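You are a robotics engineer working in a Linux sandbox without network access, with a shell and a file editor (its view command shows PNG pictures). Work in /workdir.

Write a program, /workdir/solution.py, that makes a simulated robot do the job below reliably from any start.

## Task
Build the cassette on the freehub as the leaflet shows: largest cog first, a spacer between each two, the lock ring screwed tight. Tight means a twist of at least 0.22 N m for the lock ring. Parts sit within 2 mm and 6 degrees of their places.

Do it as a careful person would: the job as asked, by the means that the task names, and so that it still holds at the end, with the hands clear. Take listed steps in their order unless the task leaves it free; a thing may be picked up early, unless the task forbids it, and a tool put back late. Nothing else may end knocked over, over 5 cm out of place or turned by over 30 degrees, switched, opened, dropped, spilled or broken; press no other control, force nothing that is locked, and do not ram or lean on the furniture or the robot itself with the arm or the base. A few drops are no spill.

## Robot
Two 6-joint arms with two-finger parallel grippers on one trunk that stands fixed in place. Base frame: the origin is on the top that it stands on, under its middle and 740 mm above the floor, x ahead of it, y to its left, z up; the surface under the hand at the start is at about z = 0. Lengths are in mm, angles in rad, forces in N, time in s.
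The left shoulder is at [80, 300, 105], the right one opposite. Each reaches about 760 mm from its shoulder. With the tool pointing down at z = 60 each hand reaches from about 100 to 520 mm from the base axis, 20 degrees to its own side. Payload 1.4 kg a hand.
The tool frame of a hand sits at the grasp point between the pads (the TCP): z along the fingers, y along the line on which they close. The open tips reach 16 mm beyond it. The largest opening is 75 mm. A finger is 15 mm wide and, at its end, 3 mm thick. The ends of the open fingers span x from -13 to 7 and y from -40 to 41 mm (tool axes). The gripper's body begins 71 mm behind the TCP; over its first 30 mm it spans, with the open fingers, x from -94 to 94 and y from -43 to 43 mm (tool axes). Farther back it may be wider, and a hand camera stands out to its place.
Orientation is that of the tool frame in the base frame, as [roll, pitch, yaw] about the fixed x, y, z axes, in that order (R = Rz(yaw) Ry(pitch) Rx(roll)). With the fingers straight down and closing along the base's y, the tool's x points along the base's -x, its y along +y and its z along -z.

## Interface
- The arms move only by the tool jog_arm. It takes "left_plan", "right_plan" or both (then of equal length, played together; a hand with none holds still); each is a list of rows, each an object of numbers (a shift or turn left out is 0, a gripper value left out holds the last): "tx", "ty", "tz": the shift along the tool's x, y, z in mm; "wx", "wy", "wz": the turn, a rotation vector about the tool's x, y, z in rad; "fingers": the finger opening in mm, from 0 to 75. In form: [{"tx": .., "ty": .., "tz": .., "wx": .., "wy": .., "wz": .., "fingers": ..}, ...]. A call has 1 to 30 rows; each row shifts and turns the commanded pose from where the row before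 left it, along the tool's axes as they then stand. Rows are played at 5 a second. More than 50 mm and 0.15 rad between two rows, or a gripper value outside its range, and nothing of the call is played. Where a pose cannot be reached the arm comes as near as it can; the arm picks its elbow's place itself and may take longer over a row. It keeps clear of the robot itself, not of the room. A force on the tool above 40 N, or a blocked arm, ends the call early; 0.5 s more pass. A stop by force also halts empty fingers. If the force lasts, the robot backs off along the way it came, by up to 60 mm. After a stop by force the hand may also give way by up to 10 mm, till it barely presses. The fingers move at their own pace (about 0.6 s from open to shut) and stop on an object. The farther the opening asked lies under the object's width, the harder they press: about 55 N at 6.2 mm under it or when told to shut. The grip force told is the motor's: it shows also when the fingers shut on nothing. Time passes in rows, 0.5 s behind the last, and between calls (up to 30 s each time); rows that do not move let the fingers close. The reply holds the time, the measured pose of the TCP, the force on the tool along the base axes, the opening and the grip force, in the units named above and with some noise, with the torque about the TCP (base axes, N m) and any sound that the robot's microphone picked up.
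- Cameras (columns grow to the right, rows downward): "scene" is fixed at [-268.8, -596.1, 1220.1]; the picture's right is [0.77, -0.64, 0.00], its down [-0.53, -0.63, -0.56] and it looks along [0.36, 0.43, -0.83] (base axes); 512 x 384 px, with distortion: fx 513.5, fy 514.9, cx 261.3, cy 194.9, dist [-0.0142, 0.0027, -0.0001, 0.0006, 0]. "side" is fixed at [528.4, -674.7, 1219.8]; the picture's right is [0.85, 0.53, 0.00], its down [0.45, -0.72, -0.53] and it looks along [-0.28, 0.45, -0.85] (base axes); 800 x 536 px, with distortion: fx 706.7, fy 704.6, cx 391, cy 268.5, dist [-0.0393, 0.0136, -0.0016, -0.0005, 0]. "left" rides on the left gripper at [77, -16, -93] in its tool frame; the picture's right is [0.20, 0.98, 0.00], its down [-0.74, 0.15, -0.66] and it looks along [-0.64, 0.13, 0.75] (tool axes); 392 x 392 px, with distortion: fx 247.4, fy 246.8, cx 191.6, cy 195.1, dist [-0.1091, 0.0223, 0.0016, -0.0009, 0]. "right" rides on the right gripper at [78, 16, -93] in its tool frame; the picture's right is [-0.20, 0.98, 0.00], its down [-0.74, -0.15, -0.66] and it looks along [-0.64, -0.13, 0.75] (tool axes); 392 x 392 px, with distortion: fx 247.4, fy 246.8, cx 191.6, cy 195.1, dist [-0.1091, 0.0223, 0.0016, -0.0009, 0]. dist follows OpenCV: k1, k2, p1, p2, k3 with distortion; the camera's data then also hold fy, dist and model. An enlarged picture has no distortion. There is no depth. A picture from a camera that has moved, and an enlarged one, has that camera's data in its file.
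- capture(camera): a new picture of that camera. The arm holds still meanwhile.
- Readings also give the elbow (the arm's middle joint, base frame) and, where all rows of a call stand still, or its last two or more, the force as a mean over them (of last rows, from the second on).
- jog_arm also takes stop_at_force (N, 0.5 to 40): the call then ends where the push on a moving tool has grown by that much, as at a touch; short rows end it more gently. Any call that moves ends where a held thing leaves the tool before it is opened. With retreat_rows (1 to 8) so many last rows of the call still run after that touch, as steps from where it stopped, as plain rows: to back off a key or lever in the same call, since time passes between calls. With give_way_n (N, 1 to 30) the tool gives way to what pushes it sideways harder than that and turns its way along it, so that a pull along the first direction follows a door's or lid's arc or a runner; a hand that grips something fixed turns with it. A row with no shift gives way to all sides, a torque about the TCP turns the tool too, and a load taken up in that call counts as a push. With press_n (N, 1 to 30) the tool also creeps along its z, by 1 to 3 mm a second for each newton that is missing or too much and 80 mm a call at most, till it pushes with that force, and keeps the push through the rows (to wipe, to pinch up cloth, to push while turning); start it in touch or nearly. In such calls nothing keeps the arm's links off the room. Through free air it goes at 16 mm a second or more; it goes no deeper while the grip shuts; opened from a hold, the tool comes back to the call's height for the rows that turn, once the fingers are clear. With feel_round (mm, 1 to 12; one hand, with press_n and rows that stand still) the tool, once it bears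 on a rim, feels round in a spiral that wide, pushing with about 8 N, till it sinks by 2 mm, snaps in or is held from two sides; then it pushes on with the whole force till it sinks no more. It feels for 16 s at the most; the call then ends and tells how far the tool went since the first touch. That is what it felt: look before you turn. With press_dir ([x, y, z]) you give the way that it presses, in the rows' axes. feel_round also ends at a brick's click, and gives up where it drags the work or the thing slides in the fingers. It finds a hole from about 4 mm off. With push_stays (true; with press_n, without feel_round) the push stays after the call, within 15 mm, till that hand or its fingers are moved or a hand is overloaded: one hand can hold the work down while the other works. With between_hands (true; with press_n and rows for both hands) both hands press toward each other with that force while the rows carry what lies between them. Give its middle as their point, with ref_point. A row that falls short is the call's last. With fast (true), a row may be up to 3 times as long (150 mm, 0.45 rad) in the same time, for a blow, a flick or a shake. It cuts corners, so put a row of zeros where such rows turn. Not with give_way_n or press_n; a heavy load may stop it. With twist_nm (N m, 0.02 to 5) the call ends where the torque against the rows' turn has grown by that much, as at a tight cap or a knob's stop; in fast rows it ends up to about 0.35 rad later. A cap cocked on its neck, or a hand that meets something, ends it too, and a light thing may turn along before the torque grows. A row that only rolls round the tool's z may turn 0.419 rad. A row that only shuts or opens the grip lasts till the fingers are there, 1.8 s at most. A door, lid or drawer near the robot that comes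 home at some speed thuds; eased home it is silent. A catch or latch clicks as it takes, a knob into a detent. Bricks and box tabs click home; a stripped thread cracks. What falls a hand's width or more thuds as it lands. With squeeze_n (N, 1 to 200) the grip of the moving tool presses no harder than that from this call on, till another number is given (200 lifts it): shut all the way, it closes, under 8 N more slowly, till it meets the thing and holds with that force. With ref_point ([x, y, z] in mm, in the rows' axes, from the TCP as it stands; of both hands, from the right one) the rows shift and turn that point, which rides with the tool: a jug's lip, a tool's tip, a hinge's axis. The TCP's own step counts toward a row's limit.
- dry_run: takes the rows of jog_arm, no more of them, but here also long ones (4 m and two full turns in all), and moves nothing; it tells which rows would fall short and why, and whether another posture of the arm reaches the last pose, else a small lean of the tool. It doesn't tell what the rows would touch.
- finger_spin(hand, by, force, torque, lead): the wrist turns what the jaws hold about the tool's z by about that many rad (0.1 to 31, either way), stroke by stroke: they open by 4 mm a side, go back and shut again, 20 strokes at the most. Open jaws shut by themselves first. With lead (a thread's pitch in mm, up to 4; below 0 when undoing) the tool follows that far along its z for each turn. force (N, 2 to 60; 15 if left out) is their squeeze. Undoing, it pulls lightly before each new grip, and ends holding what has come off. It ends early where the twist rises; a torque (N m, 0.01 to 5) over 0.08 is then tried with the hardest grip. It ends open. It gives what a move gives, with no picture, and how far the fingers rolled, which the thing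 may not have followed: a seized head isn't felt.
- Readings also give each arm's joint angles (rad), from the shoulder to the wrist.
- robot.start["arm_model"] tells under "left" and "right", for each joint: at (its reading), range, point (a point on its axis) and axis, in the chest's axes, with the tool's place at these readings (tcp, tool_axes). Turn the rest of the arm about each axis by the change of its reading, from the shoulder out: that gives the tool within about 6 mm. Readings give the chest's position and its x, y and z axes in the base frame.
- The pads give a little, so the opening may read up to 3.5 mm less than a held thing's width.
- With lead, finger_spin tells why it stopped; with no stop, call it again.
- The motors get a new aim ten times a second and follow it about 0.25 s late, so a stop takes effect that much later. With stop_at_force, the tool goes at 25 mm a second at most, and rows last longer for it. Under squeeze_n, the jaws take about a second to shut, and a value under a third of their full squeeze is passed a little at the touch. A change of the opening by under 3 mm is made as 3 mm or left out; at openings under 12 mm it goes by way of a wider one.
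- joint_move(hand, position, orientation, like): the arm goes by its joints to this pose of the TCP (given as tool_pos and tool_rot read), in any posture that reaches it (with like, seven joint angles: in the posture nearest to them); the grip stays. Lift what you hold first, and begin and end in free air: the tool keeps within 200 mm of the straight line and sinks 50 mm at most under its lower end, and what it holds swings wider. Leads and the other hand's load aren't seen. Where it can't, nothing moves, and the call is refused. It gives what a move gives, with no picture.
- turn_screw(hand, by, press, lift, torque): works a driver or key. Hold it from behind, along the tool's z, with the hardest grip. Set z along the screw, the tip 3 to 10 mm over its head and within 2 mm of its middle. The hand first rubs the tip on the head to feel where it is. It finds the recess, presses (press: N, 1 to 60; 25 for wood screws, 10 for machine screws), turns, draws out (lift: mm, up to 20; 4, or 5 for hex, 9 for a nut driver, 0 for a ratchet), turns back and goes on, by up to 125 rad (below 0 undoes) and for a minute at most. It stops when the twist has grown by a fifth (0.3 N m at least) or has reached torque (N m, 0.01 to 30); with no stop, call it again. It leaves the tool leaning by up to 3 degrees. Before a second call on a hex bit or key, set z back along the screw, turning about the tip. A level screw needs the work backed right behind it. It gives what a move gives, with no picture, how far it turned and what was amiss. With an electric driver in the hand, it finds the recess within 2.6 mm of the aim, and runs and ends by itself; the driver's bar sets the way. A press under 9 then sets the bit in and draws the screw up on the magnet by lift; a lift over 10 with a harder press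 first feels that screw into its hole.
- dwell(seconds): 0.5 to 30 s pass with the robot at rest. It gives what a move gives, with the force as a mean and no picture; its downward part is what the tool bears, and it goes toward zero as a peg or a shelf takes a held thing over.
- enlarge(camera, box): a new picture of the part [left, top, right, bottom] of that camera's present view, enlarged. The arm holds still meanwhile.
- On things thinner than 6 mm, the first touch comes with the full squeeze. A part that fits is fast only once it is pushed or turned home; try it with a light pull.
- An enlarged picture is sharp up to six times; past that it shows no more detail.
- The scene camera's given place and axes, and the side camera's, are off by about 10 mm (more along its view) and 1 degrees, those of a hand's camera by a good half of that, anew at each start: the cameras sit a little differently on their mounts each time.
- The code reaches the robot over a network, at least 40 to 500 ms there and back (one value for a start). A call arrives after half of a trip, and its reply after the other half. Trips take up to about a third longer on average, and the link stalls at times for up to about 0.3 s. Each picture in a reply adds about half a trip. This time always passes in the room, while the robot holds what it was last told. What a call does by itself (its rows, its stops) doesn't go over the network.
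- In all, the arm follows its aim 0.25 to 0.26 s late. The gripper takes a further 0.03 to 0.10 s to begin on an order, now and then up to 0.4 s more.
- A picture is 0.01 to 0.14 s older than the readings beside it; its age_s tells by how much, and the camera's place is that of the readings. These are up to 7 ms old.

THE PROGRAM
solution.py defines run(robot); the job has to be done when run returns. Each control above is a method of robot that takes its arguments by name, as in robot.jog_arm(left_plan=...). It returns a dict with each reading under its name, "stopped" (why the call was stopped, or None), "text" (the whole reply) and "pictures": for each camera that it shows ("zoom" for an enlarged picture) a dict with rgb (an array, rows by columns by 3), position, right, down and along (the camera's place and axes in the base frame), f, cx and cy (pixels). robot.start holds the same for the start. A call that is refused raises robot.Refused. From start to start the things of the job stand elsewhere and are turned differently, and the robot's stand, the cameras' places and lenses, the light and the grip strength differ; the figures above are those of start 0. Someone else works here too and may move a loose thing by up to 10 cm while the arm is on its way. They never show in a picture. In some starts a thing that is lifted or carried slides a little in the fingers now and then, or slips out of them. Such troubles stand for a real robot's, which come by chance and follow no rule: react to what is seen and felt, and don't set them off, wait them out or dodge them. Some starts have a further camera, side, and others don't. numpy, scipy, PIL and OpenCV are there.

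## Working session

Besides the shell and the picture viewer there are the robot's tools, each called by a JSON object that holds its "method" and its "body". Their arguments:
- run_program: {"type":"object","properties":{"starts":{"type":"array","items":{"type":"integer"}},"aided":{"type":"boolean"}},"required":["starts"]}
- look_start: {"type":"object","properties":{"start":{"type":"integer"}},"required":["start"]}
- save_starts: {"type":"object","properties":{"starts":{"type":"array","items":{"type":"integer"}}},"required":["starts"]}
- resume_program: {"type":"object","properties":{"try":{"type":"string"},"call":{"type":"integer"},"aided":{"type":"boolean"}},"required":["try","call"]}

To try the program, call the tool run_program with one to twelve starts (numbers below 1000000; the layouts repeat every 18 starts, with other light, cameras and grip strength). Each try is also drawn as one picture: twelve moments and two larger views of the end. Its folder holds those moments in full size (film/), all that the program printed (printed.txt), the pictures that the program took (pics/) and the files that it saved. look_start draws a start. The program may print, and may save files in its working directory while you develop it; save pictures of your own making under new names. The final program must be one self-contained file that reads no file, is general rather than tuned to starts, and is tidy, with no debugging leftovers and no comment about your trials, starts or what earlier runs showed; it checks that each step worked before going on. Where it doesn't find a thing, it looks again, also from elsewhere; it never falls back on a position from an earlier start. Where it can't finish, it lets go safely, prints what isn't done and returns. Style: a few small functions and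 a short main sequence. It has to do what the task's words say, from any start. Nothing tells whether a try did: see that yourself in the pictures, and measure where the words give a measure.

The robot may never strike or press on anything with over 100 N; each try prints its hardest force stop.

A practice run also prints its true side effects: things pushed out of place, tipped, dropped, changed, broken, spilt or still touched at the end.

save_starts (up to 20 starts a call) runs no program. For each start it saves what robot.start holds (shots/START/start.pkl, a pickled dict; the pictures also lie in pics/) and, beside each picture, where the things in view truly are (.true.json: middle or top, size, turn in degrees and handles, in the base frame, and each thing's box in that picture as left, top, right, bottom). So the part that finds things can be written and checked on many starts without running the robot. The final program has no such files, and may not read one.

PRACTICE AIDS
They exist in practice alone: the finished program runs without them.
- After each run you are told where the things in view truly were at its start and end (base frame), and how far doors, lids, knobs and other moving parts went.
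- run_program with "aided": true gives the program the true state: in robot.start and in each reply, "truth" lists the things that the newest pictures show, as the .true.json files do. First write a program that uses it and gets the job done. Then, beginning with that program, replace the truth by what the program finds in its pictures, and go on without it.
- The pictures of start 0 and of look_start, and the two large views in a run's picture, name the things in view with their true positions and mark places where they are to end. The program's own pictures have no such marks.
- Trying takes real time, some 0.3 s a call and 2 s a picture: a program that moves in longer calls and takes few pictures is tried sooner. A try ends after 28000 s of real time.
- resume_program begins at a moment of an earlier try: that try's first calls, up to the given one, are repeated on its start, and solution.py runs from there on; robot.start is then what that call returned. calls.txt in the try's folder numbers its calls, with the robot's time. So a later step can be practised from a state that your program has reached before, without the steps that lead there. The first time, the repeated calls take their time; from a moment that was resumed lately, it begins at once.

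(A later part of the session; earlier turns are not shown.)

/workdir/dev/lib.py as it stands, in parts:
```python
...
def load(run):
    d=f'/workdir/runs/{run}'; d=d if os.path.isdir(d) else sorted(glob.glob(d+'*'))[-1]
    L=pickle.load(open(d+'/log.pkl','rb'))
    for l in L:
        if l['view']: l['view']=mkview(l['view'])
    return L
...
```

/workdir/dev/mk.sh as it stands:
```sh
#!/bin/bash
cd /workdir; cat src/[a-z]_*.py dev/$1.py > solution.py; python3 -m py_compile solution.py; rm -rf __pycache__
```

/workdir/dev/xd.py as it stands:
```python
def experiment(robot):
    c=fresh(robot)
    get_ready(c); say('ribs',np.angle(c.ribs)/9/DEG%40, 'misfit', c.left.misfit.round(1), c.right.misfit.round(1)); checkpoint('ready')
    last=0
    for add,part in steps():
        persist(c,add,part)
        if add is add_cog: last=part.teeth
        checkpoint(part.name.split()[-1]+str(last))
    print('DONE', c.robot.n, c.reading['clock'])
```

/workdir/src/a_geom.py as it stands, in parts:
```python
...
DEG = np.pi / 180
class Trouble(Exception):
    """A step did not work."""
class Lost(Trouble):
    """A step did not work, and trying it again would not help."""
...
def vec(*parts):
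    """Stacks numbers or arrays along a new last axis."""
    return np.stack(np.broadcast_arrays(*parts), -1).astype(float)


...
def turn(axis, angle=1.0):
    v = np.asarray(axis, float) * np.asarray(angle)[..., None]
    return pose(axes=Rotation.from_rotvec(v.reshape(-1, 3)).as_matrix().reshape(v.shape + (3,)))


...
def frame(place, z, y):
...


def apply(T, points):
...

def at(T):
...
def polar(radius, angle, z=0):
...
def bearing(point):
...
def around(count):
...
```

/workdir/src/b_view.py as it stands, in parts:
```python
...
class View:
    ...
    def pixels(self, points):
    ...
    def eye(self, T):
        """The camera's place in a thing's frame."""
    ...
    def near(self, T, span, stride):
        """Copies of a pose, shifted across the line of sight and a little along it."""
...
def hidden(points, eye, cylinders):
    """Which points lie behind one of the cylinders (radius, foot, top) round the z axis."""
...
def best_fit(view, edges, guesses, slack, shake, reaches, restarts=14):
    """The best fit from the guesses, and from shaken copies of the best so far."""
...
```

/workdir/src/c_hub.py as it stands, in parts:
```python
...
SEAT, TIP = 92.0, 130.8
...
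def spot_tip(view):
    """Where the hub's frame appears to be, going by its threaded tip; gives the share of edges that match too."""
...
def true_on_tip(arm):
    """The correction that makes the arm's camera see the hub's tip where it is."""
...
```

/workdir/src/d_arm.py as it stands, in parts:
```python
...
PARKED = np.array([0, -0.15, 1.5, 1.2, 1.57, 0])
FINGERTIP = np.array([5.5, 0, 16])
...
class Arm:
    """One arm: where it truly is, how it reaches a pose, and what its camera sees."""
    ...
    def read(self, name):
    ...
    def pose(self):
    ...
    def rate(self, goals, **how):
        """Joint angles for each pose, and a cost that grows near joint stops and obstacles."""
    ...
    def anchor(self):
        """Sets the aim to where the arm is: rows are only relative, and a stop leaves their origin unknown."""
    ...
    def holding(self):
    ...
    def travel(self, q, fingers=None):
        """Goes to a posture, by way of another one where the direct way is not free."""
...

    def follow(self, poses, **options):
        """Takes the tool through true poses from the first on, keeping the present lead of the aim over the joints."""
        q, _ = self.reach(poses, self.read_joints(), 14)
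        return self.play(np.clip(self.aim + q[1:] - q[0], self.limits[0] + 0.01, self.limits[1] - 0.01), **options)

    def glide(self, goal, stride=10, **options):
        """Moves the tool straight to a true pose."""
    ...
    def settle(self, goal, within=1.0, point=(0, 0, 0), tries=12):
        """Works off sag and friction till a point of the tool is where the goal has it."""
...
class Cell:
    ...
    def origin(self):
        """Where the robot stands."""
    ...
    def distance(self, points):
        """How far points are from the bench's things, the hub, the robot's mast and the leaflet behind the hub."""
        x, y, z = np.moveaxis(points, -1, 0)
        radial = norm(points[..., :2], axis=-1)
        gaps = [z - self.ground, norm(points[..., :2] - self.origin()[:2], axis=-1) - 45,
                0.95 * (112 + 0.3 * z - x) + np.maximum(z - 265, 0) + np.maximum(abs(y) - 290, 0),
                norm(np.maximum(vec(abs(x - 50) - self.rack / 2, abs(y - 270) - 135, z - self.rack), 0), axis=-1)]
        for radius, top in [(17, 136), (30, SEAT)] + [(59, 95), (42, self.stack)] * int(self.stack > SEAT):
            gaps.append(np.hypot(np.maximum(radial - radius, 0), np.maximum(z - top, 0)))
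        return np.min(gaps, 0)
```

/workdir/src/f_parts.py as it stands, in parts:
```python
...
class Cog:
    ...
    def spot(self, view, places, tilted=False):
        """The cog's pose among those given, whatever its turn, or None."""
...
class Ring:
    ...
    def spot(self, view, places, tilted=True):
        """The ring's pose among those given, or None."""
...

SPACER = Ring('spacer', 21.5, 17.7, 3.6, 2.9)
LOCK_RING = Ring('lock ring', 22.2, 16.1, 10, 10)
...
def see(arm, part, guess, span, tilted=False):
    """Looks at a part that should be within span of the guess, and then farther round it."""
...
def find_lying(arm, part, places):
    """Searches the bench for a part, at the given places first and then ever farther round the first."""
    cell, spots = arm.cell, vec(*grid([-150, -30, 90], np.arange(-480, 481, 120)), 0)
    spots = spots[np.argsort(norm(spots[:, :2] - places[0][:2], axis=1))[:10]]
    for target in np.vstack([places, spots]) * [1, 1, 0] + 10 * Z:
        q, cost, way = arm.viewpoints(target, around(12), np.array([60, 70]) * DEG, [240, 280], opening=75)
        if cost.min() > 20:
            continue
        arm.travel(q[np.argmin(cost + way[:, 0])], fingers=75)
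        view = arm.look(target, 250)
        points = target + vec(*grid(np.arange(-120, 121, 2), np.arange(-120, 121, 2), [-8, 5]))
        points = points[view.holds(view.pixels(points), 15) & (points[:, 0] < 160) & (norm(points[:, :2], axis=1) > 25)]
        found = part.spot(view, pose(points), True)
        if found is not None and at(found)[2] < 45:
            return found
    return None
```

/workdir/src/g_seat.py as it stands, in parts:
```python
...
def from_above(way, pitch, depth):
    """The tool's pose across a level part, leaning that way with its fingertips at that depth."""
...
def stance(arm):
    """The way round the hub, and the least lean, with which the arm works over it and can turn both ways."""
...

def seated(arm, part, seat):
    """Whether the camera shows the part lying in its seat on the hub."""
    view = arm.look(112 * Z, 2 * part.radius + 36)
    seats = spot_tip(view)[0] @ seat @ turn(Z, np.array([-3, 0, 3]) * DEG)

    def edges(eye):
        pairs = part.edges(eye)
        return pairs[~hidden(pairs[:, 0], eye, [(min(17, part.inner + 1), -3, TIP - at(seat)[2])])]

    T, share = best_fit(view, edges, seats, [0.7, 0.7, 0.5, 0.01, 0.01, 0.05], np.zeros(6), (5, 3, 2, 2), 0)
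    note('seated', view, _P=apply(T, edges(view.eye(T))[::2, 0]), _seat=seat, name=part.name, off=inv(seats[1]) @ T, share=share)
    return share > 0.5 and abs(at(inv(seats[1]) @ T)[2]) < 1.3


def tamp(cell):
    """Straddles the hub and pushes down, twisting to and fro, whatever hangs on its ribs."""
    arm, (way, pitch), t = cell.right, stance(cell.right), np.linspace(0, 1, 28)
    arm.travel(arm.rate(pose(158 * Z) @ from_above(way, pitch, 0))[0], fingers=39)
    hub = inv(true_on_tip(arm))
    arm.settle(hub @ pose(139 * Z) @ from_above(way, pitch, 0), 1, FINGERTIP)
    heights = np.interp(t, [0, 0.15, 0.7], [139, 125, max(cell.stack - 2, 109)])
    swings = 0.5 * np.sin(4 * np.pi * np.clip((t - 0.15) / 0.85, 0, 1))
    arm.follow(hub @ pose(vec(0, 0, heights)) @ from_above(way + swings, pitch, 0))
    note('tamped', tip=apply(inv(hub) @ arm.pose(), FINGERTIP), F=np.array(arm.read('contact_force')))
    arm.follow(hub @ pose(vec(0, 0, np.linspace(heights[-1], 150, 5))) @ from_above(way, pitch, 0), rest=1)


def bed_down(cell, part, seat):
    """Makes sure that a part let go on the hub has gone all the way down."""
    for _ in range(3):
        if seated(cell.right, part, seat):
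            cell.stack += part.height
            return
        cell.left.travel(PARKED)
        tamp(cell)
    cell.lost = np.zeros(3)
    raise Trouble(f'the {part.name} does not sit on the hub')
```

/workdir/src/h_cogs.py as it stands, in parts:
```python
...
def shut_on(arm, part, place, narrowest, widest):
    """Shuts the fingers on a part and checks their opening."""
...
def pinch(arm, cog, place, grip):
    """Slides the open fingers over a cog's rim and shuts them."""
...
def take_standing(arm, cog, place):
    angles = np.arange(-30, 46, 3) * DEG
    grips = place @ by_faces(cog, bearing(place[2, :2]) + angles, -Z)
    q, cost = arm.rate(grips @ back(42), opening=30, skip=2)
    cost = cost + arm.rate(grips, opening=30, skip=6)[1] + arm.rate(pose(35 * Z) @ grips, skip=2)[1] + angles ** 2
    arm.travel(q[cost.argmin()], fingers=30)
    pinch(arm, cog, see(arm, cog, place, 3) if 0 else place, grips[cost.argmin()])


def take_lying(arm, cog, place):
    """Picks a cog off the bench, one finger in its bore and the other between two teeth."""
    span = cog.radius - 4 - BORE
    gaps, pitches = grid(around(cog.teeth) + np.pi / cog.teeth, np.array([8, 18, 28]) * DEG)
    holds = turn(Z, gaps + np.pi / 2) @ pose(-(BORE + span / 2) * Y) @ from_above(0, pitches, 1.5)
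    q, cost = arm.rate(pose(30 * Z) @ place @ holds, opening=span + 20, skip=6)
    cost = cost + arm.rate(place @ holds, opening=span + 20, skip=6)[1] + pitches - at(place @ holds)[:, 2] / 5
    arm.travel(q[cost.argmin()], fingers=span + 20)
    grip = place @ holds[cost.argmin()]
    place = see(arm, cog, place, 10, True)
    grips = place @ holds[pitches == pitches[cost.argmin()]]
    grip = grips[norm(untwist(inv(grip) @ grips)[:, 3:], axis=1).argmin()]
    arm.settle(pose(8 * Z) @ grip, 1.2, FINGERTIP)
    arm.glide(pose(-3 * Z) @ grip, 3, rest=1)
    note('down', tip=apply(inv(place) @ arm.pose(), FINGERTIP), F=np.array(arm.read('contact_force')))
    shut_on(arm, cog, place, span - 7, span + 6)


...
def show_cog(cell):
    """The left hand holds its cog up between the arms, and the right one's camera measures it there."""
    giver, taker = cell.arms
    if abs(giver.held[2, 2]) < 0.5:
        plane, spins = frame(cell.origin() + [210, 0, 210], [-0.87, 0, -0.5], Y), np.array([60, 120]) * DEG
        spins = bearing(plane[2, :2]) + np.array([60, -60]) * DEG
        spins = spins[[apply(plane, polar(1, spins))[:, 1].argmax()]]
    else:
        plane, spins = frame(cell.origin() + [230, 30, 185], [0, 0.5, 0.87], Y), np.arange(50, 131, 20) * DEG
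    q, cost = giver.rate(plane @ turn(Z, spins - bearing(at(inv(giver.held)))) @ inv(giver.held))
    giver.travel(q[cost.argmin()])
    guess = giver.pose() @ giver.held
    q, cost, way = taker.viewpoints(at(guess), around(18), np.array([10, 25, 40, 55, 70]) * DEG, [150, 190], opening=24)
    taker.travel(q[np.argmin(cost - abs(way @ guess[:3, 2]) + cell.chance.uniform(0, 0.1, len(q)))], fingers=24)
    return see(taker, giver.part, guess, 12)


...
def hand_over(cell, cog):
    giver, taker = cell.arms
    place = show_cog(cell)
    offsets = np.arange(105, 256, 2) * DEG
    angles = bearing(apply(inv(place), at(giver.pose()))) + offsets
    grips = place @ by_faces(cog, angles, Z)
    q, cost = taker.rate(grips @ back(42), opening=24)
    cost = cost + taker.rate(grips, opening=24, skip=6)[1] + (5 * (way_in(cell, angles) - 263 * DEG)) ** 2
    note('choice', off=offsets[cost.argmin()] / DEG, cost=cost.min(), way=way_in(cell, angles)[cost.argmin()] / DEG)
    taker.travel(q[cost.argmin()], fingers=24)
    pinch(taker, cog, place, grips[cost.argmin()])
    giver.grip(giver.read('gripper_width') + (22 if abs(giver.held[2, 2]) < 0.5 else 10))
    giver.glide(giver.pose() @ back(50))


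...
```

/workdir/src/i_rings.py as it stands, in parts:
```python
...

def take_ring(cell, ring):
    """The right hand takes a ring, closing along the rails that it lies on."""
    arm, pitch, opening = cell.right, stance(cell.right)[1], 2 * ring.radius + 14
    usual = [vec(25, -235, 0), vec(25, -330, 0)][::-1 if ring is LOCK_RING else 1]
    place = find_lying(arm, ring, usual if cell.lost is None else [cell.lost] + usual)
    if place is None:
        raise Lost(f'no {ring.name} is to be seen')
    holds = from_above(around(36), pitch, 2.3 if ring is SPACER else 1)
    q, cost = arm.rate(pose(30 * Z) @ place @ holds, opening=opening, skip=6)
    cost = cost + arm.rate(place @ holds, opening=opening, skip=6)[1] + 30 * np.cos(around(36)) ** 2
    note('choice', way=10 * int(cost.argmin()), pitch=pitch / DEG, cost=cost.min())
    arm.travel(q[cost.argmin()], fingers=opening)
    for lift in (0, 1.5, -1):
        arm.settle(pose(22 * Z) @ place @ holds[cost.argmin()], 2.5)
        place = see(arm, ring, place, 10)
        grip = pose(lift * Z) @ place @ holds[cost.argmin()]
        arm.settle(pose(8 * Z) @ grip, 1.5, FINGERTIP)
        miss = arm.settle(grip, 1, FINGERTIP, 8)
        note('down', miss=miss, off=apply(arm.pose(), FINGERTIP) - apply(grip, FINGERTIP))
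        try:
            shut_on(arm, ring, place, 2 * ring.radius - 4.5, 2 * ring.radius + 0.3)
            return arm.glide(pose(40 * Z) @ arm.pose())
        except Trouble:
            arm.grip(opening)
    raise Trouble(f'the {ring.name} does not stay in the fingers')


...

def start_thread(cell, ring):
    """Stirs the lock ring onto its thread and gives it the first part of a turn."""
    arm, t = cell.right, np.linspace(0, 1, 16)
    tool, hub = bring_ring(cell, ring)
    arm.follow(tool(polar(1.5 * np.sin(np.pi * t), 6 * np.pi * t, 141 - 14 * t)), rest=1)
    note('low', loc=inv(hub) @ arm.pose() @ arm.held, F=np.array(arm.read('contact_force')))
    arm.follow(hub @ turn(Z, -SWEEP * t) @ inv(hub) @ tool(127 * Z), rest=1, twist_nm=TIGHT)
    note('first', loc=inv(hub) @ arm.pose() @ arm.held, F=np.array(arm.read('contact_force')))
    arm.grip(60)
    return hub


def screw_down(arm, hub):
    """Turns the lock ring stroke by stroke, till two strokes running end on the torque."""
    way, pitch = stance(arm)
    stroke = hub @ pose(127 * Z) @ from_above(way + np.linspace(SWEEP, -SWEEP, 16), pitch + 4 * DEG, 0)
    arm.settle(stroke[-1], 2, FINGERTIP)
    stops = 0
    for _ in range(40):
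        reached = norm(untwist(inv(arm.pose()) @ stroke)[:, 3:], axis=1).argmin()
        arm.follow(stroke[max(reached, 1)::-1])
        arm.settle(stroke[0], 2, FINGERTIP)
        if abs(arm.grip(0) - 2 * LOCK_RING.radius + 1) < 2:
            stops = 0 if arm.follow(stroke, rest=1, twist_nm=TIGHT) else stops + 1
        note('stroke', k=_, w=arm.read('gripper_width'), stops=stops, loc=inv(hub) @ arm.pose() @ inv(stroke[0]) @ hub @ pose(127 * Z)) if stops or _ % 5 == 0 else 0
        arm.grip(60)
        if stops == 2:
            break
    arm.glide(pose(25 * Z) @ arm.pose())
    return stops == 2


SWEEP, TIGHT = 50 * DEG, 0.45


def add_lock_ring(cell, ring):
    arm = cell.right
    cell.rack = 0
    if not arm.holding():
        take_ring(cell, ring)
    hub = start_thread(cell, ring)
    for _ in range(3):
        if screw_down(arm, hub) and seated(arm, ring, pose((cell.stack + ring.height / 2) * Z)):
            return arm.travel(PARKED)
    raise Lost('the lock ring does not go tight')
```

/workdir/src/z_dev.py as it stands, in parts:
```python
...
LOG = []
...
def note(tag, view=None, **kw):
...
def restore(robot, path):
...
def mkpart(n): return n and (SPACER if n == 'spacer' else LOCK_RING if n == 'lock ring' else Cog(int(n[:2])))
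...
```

View /workdir/pics/m.png

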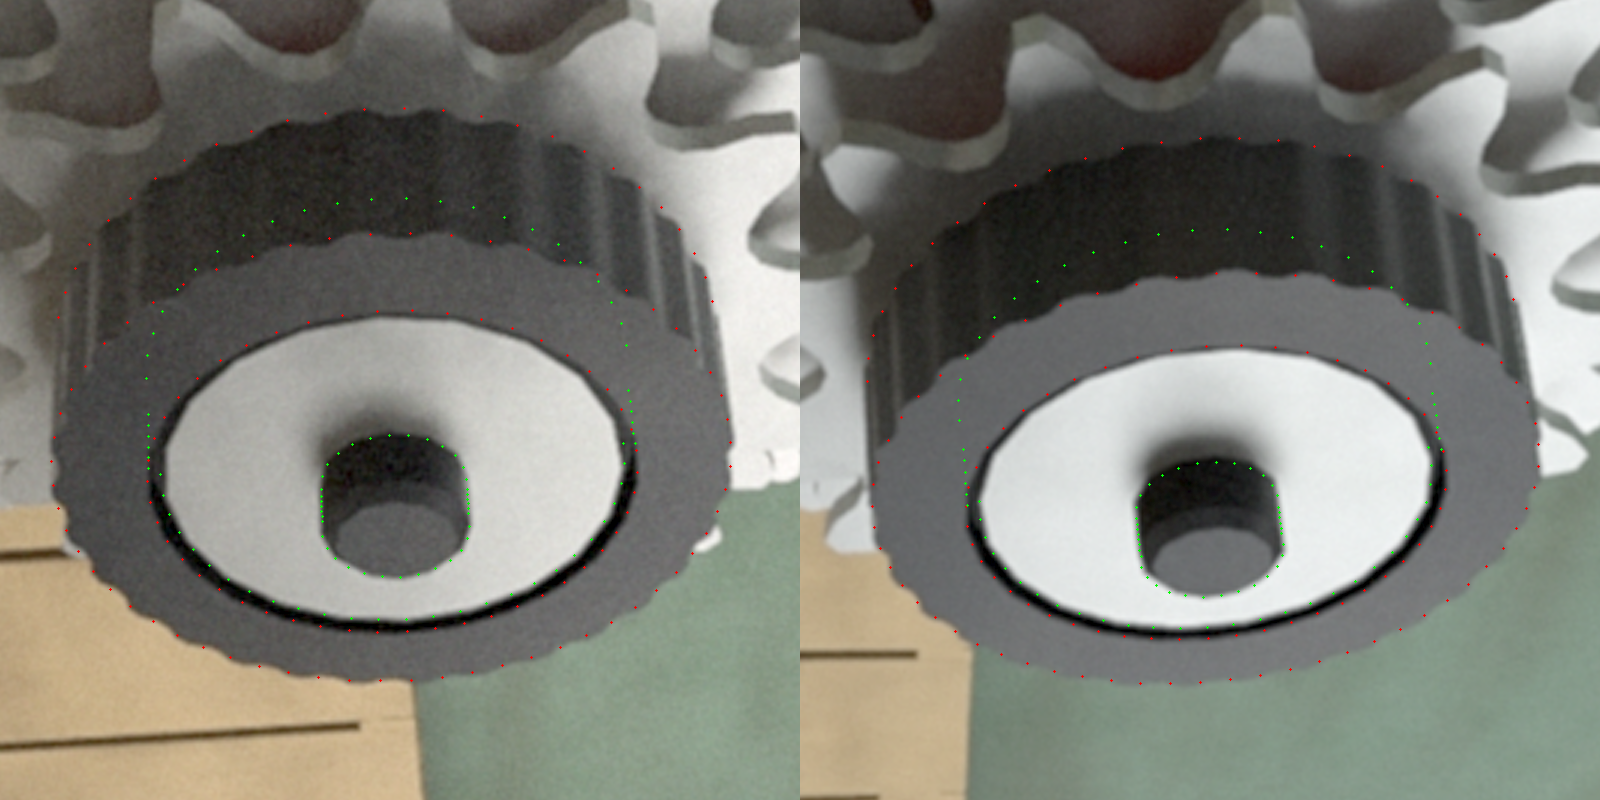

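```bash
cd /workdir; python3 - <<'EOF'
import re
def sub(f,a,b,n=1):
    s=open(f).read(); assert s.count(a)>=1,(f,a); open(f,'w').write(s.replace(a,b) if n==0 else s.replace(a,b,n))
sub('src/d_arm.py',"0.95 * (112 + 0.3 * z - x)","0.95 * (120 + 0.34 * z - x)")
sub('src/d_arm.py','''    def follow(self, poses''','''    def choose(self, q, cost, fingers=None):
        """Goes to the posture of least cost, if that one is safe; gives its index."""
        if cost.min() > 150:
            raise Trouble(f'no room for the {self.side} arm')
        self.travel(q[cost.argmin()], fingers)
        return cost.argmin()

    def follow(self, poses''')
sub('src/f_parts.py',"21.5, 17.7, 3.6, 2.9","21.5, 17.7, 3.5, 2.9")
sub('src/f_parts.py','''        points = points[view.holds(view.pixels(points), 15) & (points[:, 0] < 160) & (norm(points[:, :2], axis=1) > 25)]
        found = part.spot(view, pose(points), True)
''','''        points = points[view.holds(view.pixels(points), 15) & (points[:, 0] < 160)
                        & ~hidden(points, at(view.pose), [(30, 0, 136)])]
        found = part.spot(view, pose(points), True)
''')
s=open('src/g_seat.py').read()
s=s[:s.index('def seated')]+'''def seated(arm, part, seat):
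    """Whether the camera shows the part lying in its seat on the hub."""
    view = arm.look(112 * Z, 2 * part.radius + 36)
    seat, tip = spot_tip(view)[0] @ seat, TIP - at(seat)[2]

    def edges(eye):
        pairs = part.edges(eye)
        return pairs[~hidden(pairs[:, 0], eye, [(min(17, part.inner + 1), -3, tip)])]

    guesses = (view.near(seat, 0, 1)[:, None] @ turn(Z, np.array([-3, 0, 3]) * DEG)).reshape(-1, 4, 4)
    T, share = best_fit(view, edges, guesses, [0.7, 0.7, 0.5, 0.01, 0.01, 0.05], np.zeros(6), (5, 3, 2, 2), 0)
    rise, shift = view.pixels([at(seat) + Z, at(T)]) - view.pixels(at(seat))
    note('seated', view, _P=apply(T, edges(view.eye(T))[::2, 0]), _seat=seat, name=part.name, dz=shift @ rise / (rise @ rise), share=share)
    return share > 0.5 and abs(shift @ rise / (rise @ rise)) < 1.5


def straddle(cell, opening, places, swings):
    """Takes the open fingers down on both sides of the hub, through these places and turns, and up again."""
    arm, (way, pitch) = cell.right, stance(cell.right)
    arm.travel(arm.rate(pose(158 * Z) @ from_above(way, pitch, 0))[0], opening)
    hub = inv(true_on_tip(arm))
    arm.settle(hub @ pose(139 * Z) @ from_above(way, pitch, 0), 1, FINGERTIP)
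    places = np.vstack([np.linspace(139 * Z, places[0], 4), places, np.linspace(places[-1], 150 * Z, 5)])
    arm.follow(hub @ pose(places) @ from_above(way + np.pad(swings, (4, 5)), pitch, 0), rest=1)
    note('straddled', opening=opening)


def nudge(cell):
    """Bumps a ring from all sides, so that it slips off the ribs' tops."""
    t = np.linspace(0, 2 * np.pi, 50)
    straddle(cell, 50, polar(8 * np.tanh(3 * np.sin(t / 2)), 6 * t, max(cell.stack, 110)), 0.85 * np.sin(t))


def tamp(cell):
    """Pushes down, twisting to and fro, whatever hangs on the ribs."""
    t = np.linspace(0, 2 * np.pi, 32)
    straddle(cell, 39, vec(0, 0, np.interp(t, [0, 4], [125, max(cell.stack - 2, 109)])), 0.5 * np.sin(2 * t))


def bed_down(cell, part, seat):
    """Makes sure that a part let go on the hub has gone all the way down."""
    for remedy in ([nudge, tamp] if part is SPACER else [tamp]) * 3 + [None]:
        if seated(cell.right, part, seat):
            cell.stack += part.height
            return
        if remedy:
            cell.left.travel(PARKED)
            remedy(cell)
    raise Lost(f'the {part.name} does not sit on the hub')


'''
open('src/g_seat.py','w').write(s)
s=open('src/i_rings.py').read()
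a=s.index('def take_ring'); b=s.index('def screw_down')
s=s[:a]+'''SWEEP, TIGHT = 50 * DEG, 0.45


def take_ring(cell, ring):
    """The right hand takes a ring, closing along the rails that it lies on."""
    arm, pitch, opening = cell.right, stance(cell.right)[1], 2 * ring.radius + 14
    usual = [vec(25, -235, 0), vec(25, -330, 0)][::-1 if ring is LOCK_RING else 1]
    place = find_lying(arm, ring, usual if cell.lost is None else [cell.lost] + usual)
    if place is None:
        raise Lost(f'no {ring.name} is to be seen')
    holds = from_above(around(36), pitch, 2.3 if ring is SPACER else 1)
    q, cost = arm.rate(pose(30 * Z) @ place @ holds, opening=opening, skip=6)
    cost = cost + arm.rate(place @ holds, opening=opening, skip=6)[1] + 100 * np.cos(around(36)) ** 2
    note('choice', way=10 * int(cost.argmin()), pitch=pitch / DEG, cost=cost.min())
    hold = holds[arm.choose(q, cost, opening)]
    for lift in (0, 1.5, -1):
        arm.settle(pose(22 * Z) @ place @ hold, 2.5)
        place = see(arm, ring, place, 10)
        grip = pose(lift * Z) @ place @ hold
        arm.settle(pose(8 * Z) @ grip, 1.5, FINGERTIP)
        miss = arm.settle(grip, 1, FINGERTIP, 8)
        note('down', miss=miss, off=apply(arm.pose(), FINGERTIP) - apply(grip, FINGERTIP))
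        try:
            shut_on(arm, ring, place, 2 * ring.radius - 4.5, 2 * ring.radius + 0.3)
            return arm.glide(pose(40 * Z) @ arm.pose())
        except Trouble:
            arm.grip(opening)
    raise Trouble(f'the {ring.name} does not stay in the fingers')


def holding_at(arm, place, tilt=0):
    """The tool's pose for a place of its ring, x being toward the arm; tilt lowers the ring's near side."""
    return turn(Z, stance(arm)[0]) @ pose(place) @ turn(Y, tilt * DEG) @ turn(Z, -bearing(inv(arm.held)[:3, 0])) @ inv(arm.held)


def bring_ring(arm, ring, tilt):
    """Carries a ring to just over the hub's tip; gives the hub's frame as this arm finds it."""
    def measure(span):
        arm.held = inv(arm.pose()) @ see(arm, ring, arm.pose() @ arm.held, span)

    arm.travel(arm.rate(holding_at(arm, [-22, 0, 160], 9))[0])
    measure(8)
    hub = inv(true_on_tip(arm))
    arm.glide(hub @ holding_at(arm, 152 * Z, tilt))
    measure(4)
    miss = arm.settle(hub @ holding_at(arm, (136 + ring.height / 2 + tilt / 6) * Z, tilt), 0.8, at(arm.held))
    note('above', loc=inv(hub) @ arm.pose() @ arm.held, miss=miss, held=arm.held)
    return hub


def add_spacer(cell, ring):
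    """Dips the spacer's near side past the ribs' tops, draws it against them and levels it on the way down."""
    arm, low = cell.right, max(cell.stack + 1, 110)
    if not arm.holding():
        take_ring(cell, ring)
    hub = bring_ring(arm, ring, 11)
    for out, z, tilt in ((0, 126, 11), (3, 119, 11), (-5, 118, 10), (-2, low, 2)):
        arm.glide(hub @ holding_at(arm, [out, 0, z], tilt), 3, rest=1)
        note('low', loc=turn(Z, -stance(arm)[0]) @ inv(hub) @ arm.pose() @ arm.held @ turn(Z, bearing(inv(arm.held)[:3, 0])), F=np.array(arm.read('contact_force')))
    leave = hub @ holding_at(arm, 150 * Z)
    arm.grip(2 * ring.radius + 12)
    arm.glide(leave, 8)
    bed_down(cell, ring, pose((cell.stack + ring.height / 2) * Z))
    arm.travel(PARKED)


def start_thread(arm, ring):
    """Stirs the lock ring onto its thread and gives it the first part of a turn."""
    hub, t = bring_ring(arm, ring, 0), np.linspace(0, 1, 16)
    arm.follow(hub @ holding_at(arm, polar(1.5 * np.sin(np.pi * t), 6 * np.pi * t, 141 - 14 * t)), rest=1)
    note('low', loc=inv(hub) @ arm.pose() @ arm.held, F=np.array(arm.read('contact_force')))
    arm.follow(hub @ turn(Z, -SWEEP * t) @ holding_at(arm, 127 * Z), rest=1, twist_nm=TIGHT)
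    note('first', loc=inv(hub) @ arm.pose() @ arm.held, F=np.array(arm.read('contact_force')))
    arm.grip(60)
    return hub


'''+s[b:].replace('''SWEEP, TIGHT = 50 * DEG, 0.45


''','').replace('start_thread(cell, ring)','start_thread(arm, ring)')
open('src/i_rings.py','w').write(s)
sub('src/h_cogs.py','''    arm.travel(q[cost.argmin()], fingers=30)
    pinch(arm, cog, see(arm, cog, place, 3) if 0 else place, grips[cost.argmin()])''','''    note('choice', cost=cost.min())
    pinch(arm, cog, place, grips[arm.choose(q, cost, 30)])''')
sub('src/h_cogs.py','''    arm.travel(q[cost.argmin()], fingers=span + 20)
    grip = place @ holds[cost.argmin()]''','''    grip = place @ holds[arm.choose(q, cost, span + 20)]''')
sub('src/h_cogs.py','''    taker.travel(q[cost.argmin()], fingers=24)
    pinch(taker, cog, place, grips[cost.argmin()])''','''    pinch(taker, cog, place, grips[taker.choose(q, cost, 24)])''')
sub('src/h_cogs.py','''        plane, spins = frame(cell.origin() + [210, 0, 210], [-0.87, 0, -0.5], Y), np.array([60, 120]) * DEG
''','''        plane = frame(cell.origin() + [210, 0, 210], [-0.87, 0, -0.5], Y)
''')
sub('src/h_cogs.py',"    giver.travel(q[cost.argmin()])\n","    giver.choose(q, cost)\n")
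EOF
cat > dev/xe.py <<'EOF'
def experiment(robot):
    c=restore(robot,'/workdir/runs/024_start8/cp_cog24.pkl'); c.robot.n=226; c.reading=robot.start; c.right.anchor(); c.left.anchor(); c.stack=99.5
    bed_down(c,SPACER,pose((c.stack+1.75)*Z)); c.right.travel(PARKED)
    for k in range(3): add_spacer(c,SPACER)
EOF
dev/mk.sh xe; sed -n 222,230p runs/024_start8/calls.txt | cut -c1-100; cd dev; cat > s4.py <<'EOF'
from lib import *
class A:
    def look(s,*a): return s.v
a=A()
for r in ('024_start5','024_start3','024_start8'):
    out=[]
    for l in load(r):
        if l['tag']=='seated':
            a.v=l['view']; seat=l['_seat'].copy(); z=seat[2,3]; seat[2,3]=z-0.1*((z-92)//5.6); LOG.clear(); ok=seated(a,mkpart(l['name']),seat); out.append((l['name'][:3],round(float(LOG[-1]['dz']),1),round(float(LOG[-1]['share']),2)))
    print(out)
EOF
python3 s4.py
```

```text
222 483.6 s jog_arm
223 484.7 s jog_arm
224 486.7 s jog_arm
225 488.1 s jog_arm
226 489.6 s jog_arm
227 489.9 s enlarge
228 491.9 s jog_arm
229 493.9 s jog_arm
230 494.2 s enlarge
[('28T', -0.1, 0.73), ('spa', -0.6, 0.92), ('24T', -0.2, 0.71), ('spa', -0.4, 0.89), ('21T', -0.1, 0.7), ('spa', 0.1, 0.83), ('18T', -0.1, 0.66), ('spa', -0.2, 0.73), ('16T', -0.2, 0.71), ('spa', -0.4, 0.89), ('14T', -0.4, 0.71), ('loc', -0.2, 0.66), ('loc', -0.2, 0.76), ('loc', -0.2, 0.65)]
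[('28T', 0.1, 0.73), ('spa', -0.1, 0.12), ('spa', 0.2, 0.94), ('24T', -0.3, 0.71), ('spa', -0.3, 0.89), ('21T', -0.0, 0.68), ('spa', 0.3, 0.17), ('spa', 0.3, 0.91), ('18T', -0.1, 0.66), ('spa', 0.3, 0.83), ('16T', -0.2, 0.7), ('spa', -0.7, 0.92), ('14T', -0.3, 0.69), ('loc', -0.4, 0.77), ('loc', -0.4, 0.6), ('loc', -0.5, 0.8)]
[('28T', -0.3, 0.79), ('spa', 0.0, 0.89), ('24T', -0.3, 0.71), ('spa', -0.1, 0.16), ('spa', -0.7, 0.22), ('spa', -0.8, 0.2)]
```

{"method": "resume_program", "body": {"try": "024_start8", "call": 226, "aided": true}}

```text
start 8: the program ran to its end; ended at 686 s after 110 calls; force stops 0; side effects: none; picture: runs/025_start8/film.png
truly, at the start (base frame, mm): twenty-eight tooth cog middle [340.0, 243.0, 65.0], turned 90.0 degrees; cog spacer middle [270.0, -263.0, 15.0], turned -90.0 degrees; twenty-four tooth cog middle [340.0, 143.0, 57.0], turned 90.0 degrees; cog spacer middle [270.0, -325.0, 17.0], turned -90.0 degrees; twenty-one tooth cog middle [340.0, 343.0, 50.0], turned 90.0 degrees; cog spacer middle [270.0, -400.0, 17.0], turned -90.0 degrees; eighteen tooth cog middle [339.0, 95.0, 44.0], turned 0.0 degrees; cog spacer middle [360.0, -250.0, 17.0], turned -90.0 degrees; sixteen tooth cog middle [339.0, 195.0, 40.0], turned 0.0 degrees; cog spacer middle [365.0, -326.0, 17.0], turned -90.0 degrees; fourteen tooth cog middle [338.0, 295.0, 36.0], turned 0.0 degrees; lock ring middle [360.0, -400.0, 20.0], turned -90.0 degrees; leaflet middle [556.0, -56.0, 133.0], turned -96.0 degrees; small enamel tin middle [630.0, 530.0, 36.0], turned -110.0 degrees; enamel mug middle [630.0, -630.0, 40.0], turned -76.0 degrees
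truly, at the end (base frame, mm): twenty-eight tooth cog middle [289.0, -51.0, 93.0], turned -171.0 degrees; cog spacer middle [290.0, -50.0, 109.0], turned -136.0 degrees; twenty-four tooth cog middle [289.0, -51.0, 99.0], turned -170.0 degrees; cog spacer middle [290.0, -50.0, 112.0], turned 46.0 degrees; twenty-one tooth cog middle [340.0, 343.0, 50.0], turned 90.0 degrees; cog spacer middle [291.0, -50.0, 101.0], turned 30.0 degrees; eighteen tooth cog middle [339.0, 93.0, 44.0], turned 63.0 degrees; cog spacer middle [290.0, -50.0, 105.0], turned -133.0 degrees; sixteen tooth cog middle [339.0, 195.0, 40.0], turned 0.0 degrees; cog spacer middle [289.0, -50.0, 96.0], turned 29.0 degrees; fourteen tooth cog middle [338.0, 295.0, 36.0], turned 0.0 degrees; lock ring middle [360.0, -400.0, 20.0], turned -90.0 degrees; leaflet middle [556.0, -56.0, 133.0], turned -96.0 degrees; small enamel tin middle [630.0, 530.0, 36.0], turned -110.0 degrees
```

```bash
cd /workdir; grep -v "tip {\|ring {" runs/025_start8/dev.txt | cut -c1-170
```

```text
[229] seated {'name': 'spacer', 'dz': 0.16, 'share': 0.14}
[236] straddled {'opening': 50}
[237] seated {'name': 'spacer', 'dz': 0.69, 'share': 0.88}
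[240] choice {'way': 270, 'pitch': 18.0, 'cost': 1.39}
[248] down {'miss': 0.99, 'off': [-0.86, 0.34, -0.36]}
[250] shut {'w': 41.6, 'name': 'spacer'}
[263] above {'loc': [0.2, 0.4, 139.4, 7.9, -7.6, 0.8], 'miss': 0.45, 'held': [3.8, -1.2, 13.2, 63.1, -150.2, -10.0]}
[264] low {'loc': [-3.7, 0.6, 133.4, 0.1, 11.6, 0.1], 'F': [-0.1, 0.8, 4.1]}
[265] low {'loc': [-0.8, 0.7, 115.9, 0.2, 11.8, 0.1], 'F': [1.3, 0.4, 1.4]}
[266] low {'loc': [-0.8, 0.3, 115.3, 0.3, 9.6, 0.1], 'F': [-1.1, -1.2, -1.0]}
[267] low {'loc': [-0.8, 0.3, 110.0, 0.3, 1.7, 0.0], 'F': [-1.4, -2.2, -2.2]}
[270] seated {'name': 'spacer', 'dz': 0.67, 'share': 0.62}
[273] choice {'way': 270, 'pitch': 18.0, 'cost': 0.07}
[288] down {'miss': 1.7, 'off': [1.08, 0.7, 1.33]}
[290] shut {'w': 41.3, 'name': 'spacer'}
[298] above {'loc': [-0.3, -0.1, 139.5, 7.8, -7.5, 0.5], 'miss': 0.36, 'held': [6.1, -1.3, 15.7, 62.6, -149.5, -8.3]}
[299] low {'loc': [-0.0, 0.4, 126.6, 0.0, 11.4, -0.3], 'F': [1.1, 1.4, 0.5]}
[300] low {'loc': [-0.1, 0.9, 122.1, 0.3, 12.0, 0.1], 'F': [0.6, 1.4, 1.8]}
[301] low {'loc': [-0.8, 1.0, 116.3, 0.4, 10.0, 0.1], 'F': [-1.4, -1.4, -0.7]}
[302] low {'loc': [-0.3, 1.0, 109.9, 0.4, 1.4, 0.0], 'F': [-2.1, -2.2, -0.6]}
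[305] seated {'name': 'spacer', 'dz': 0.49, 'share': 0.67}
[308] choice {'way': 90, 'pitch': 18.0, 'cost': 0.03}
[318] down {'miss': 0.83, 'off': [0.73, 0.22, -0.32]}
[320] shut {'w': 41.6, 'name': 'spacer'}
[328] above {'loc': [-0.2, -0.6, 139.5, 7.5, -7.7, 0.6], 'miss': 0.64, 'held': [2.2, -1.1, 14.4, 64.0, -150.3, -10.0]}
[329] low {'loc': [0.2, -0.3, 126.3, 0.2, 11.3, 0.0], 'F': [2.3, 0.7, 0.9]}
[330] low {'loc': [-0.2, 1.1, 121.2, 0.2, 11.9, -0.0], 'F': [1.2, 1.6, 1.0]}
[331] low {'loc': [-0.9, 0.5, 117.1, 0.2, 10.0, 0.0], 'F': [-1.1, -1.6, -1.2]}
[332] low {'loc': [-0.6, -0.0, 113.7, 0.3, 2.4, 0.0], 'F': [-1.1, -1.5, 0.1]}
[335] seated {'name': 'spacer', 'dz': 0.15, 'share': 0.74}
```

```bash
cd /workdir
dev/mk.sh xd
```

```text
(no output)
```

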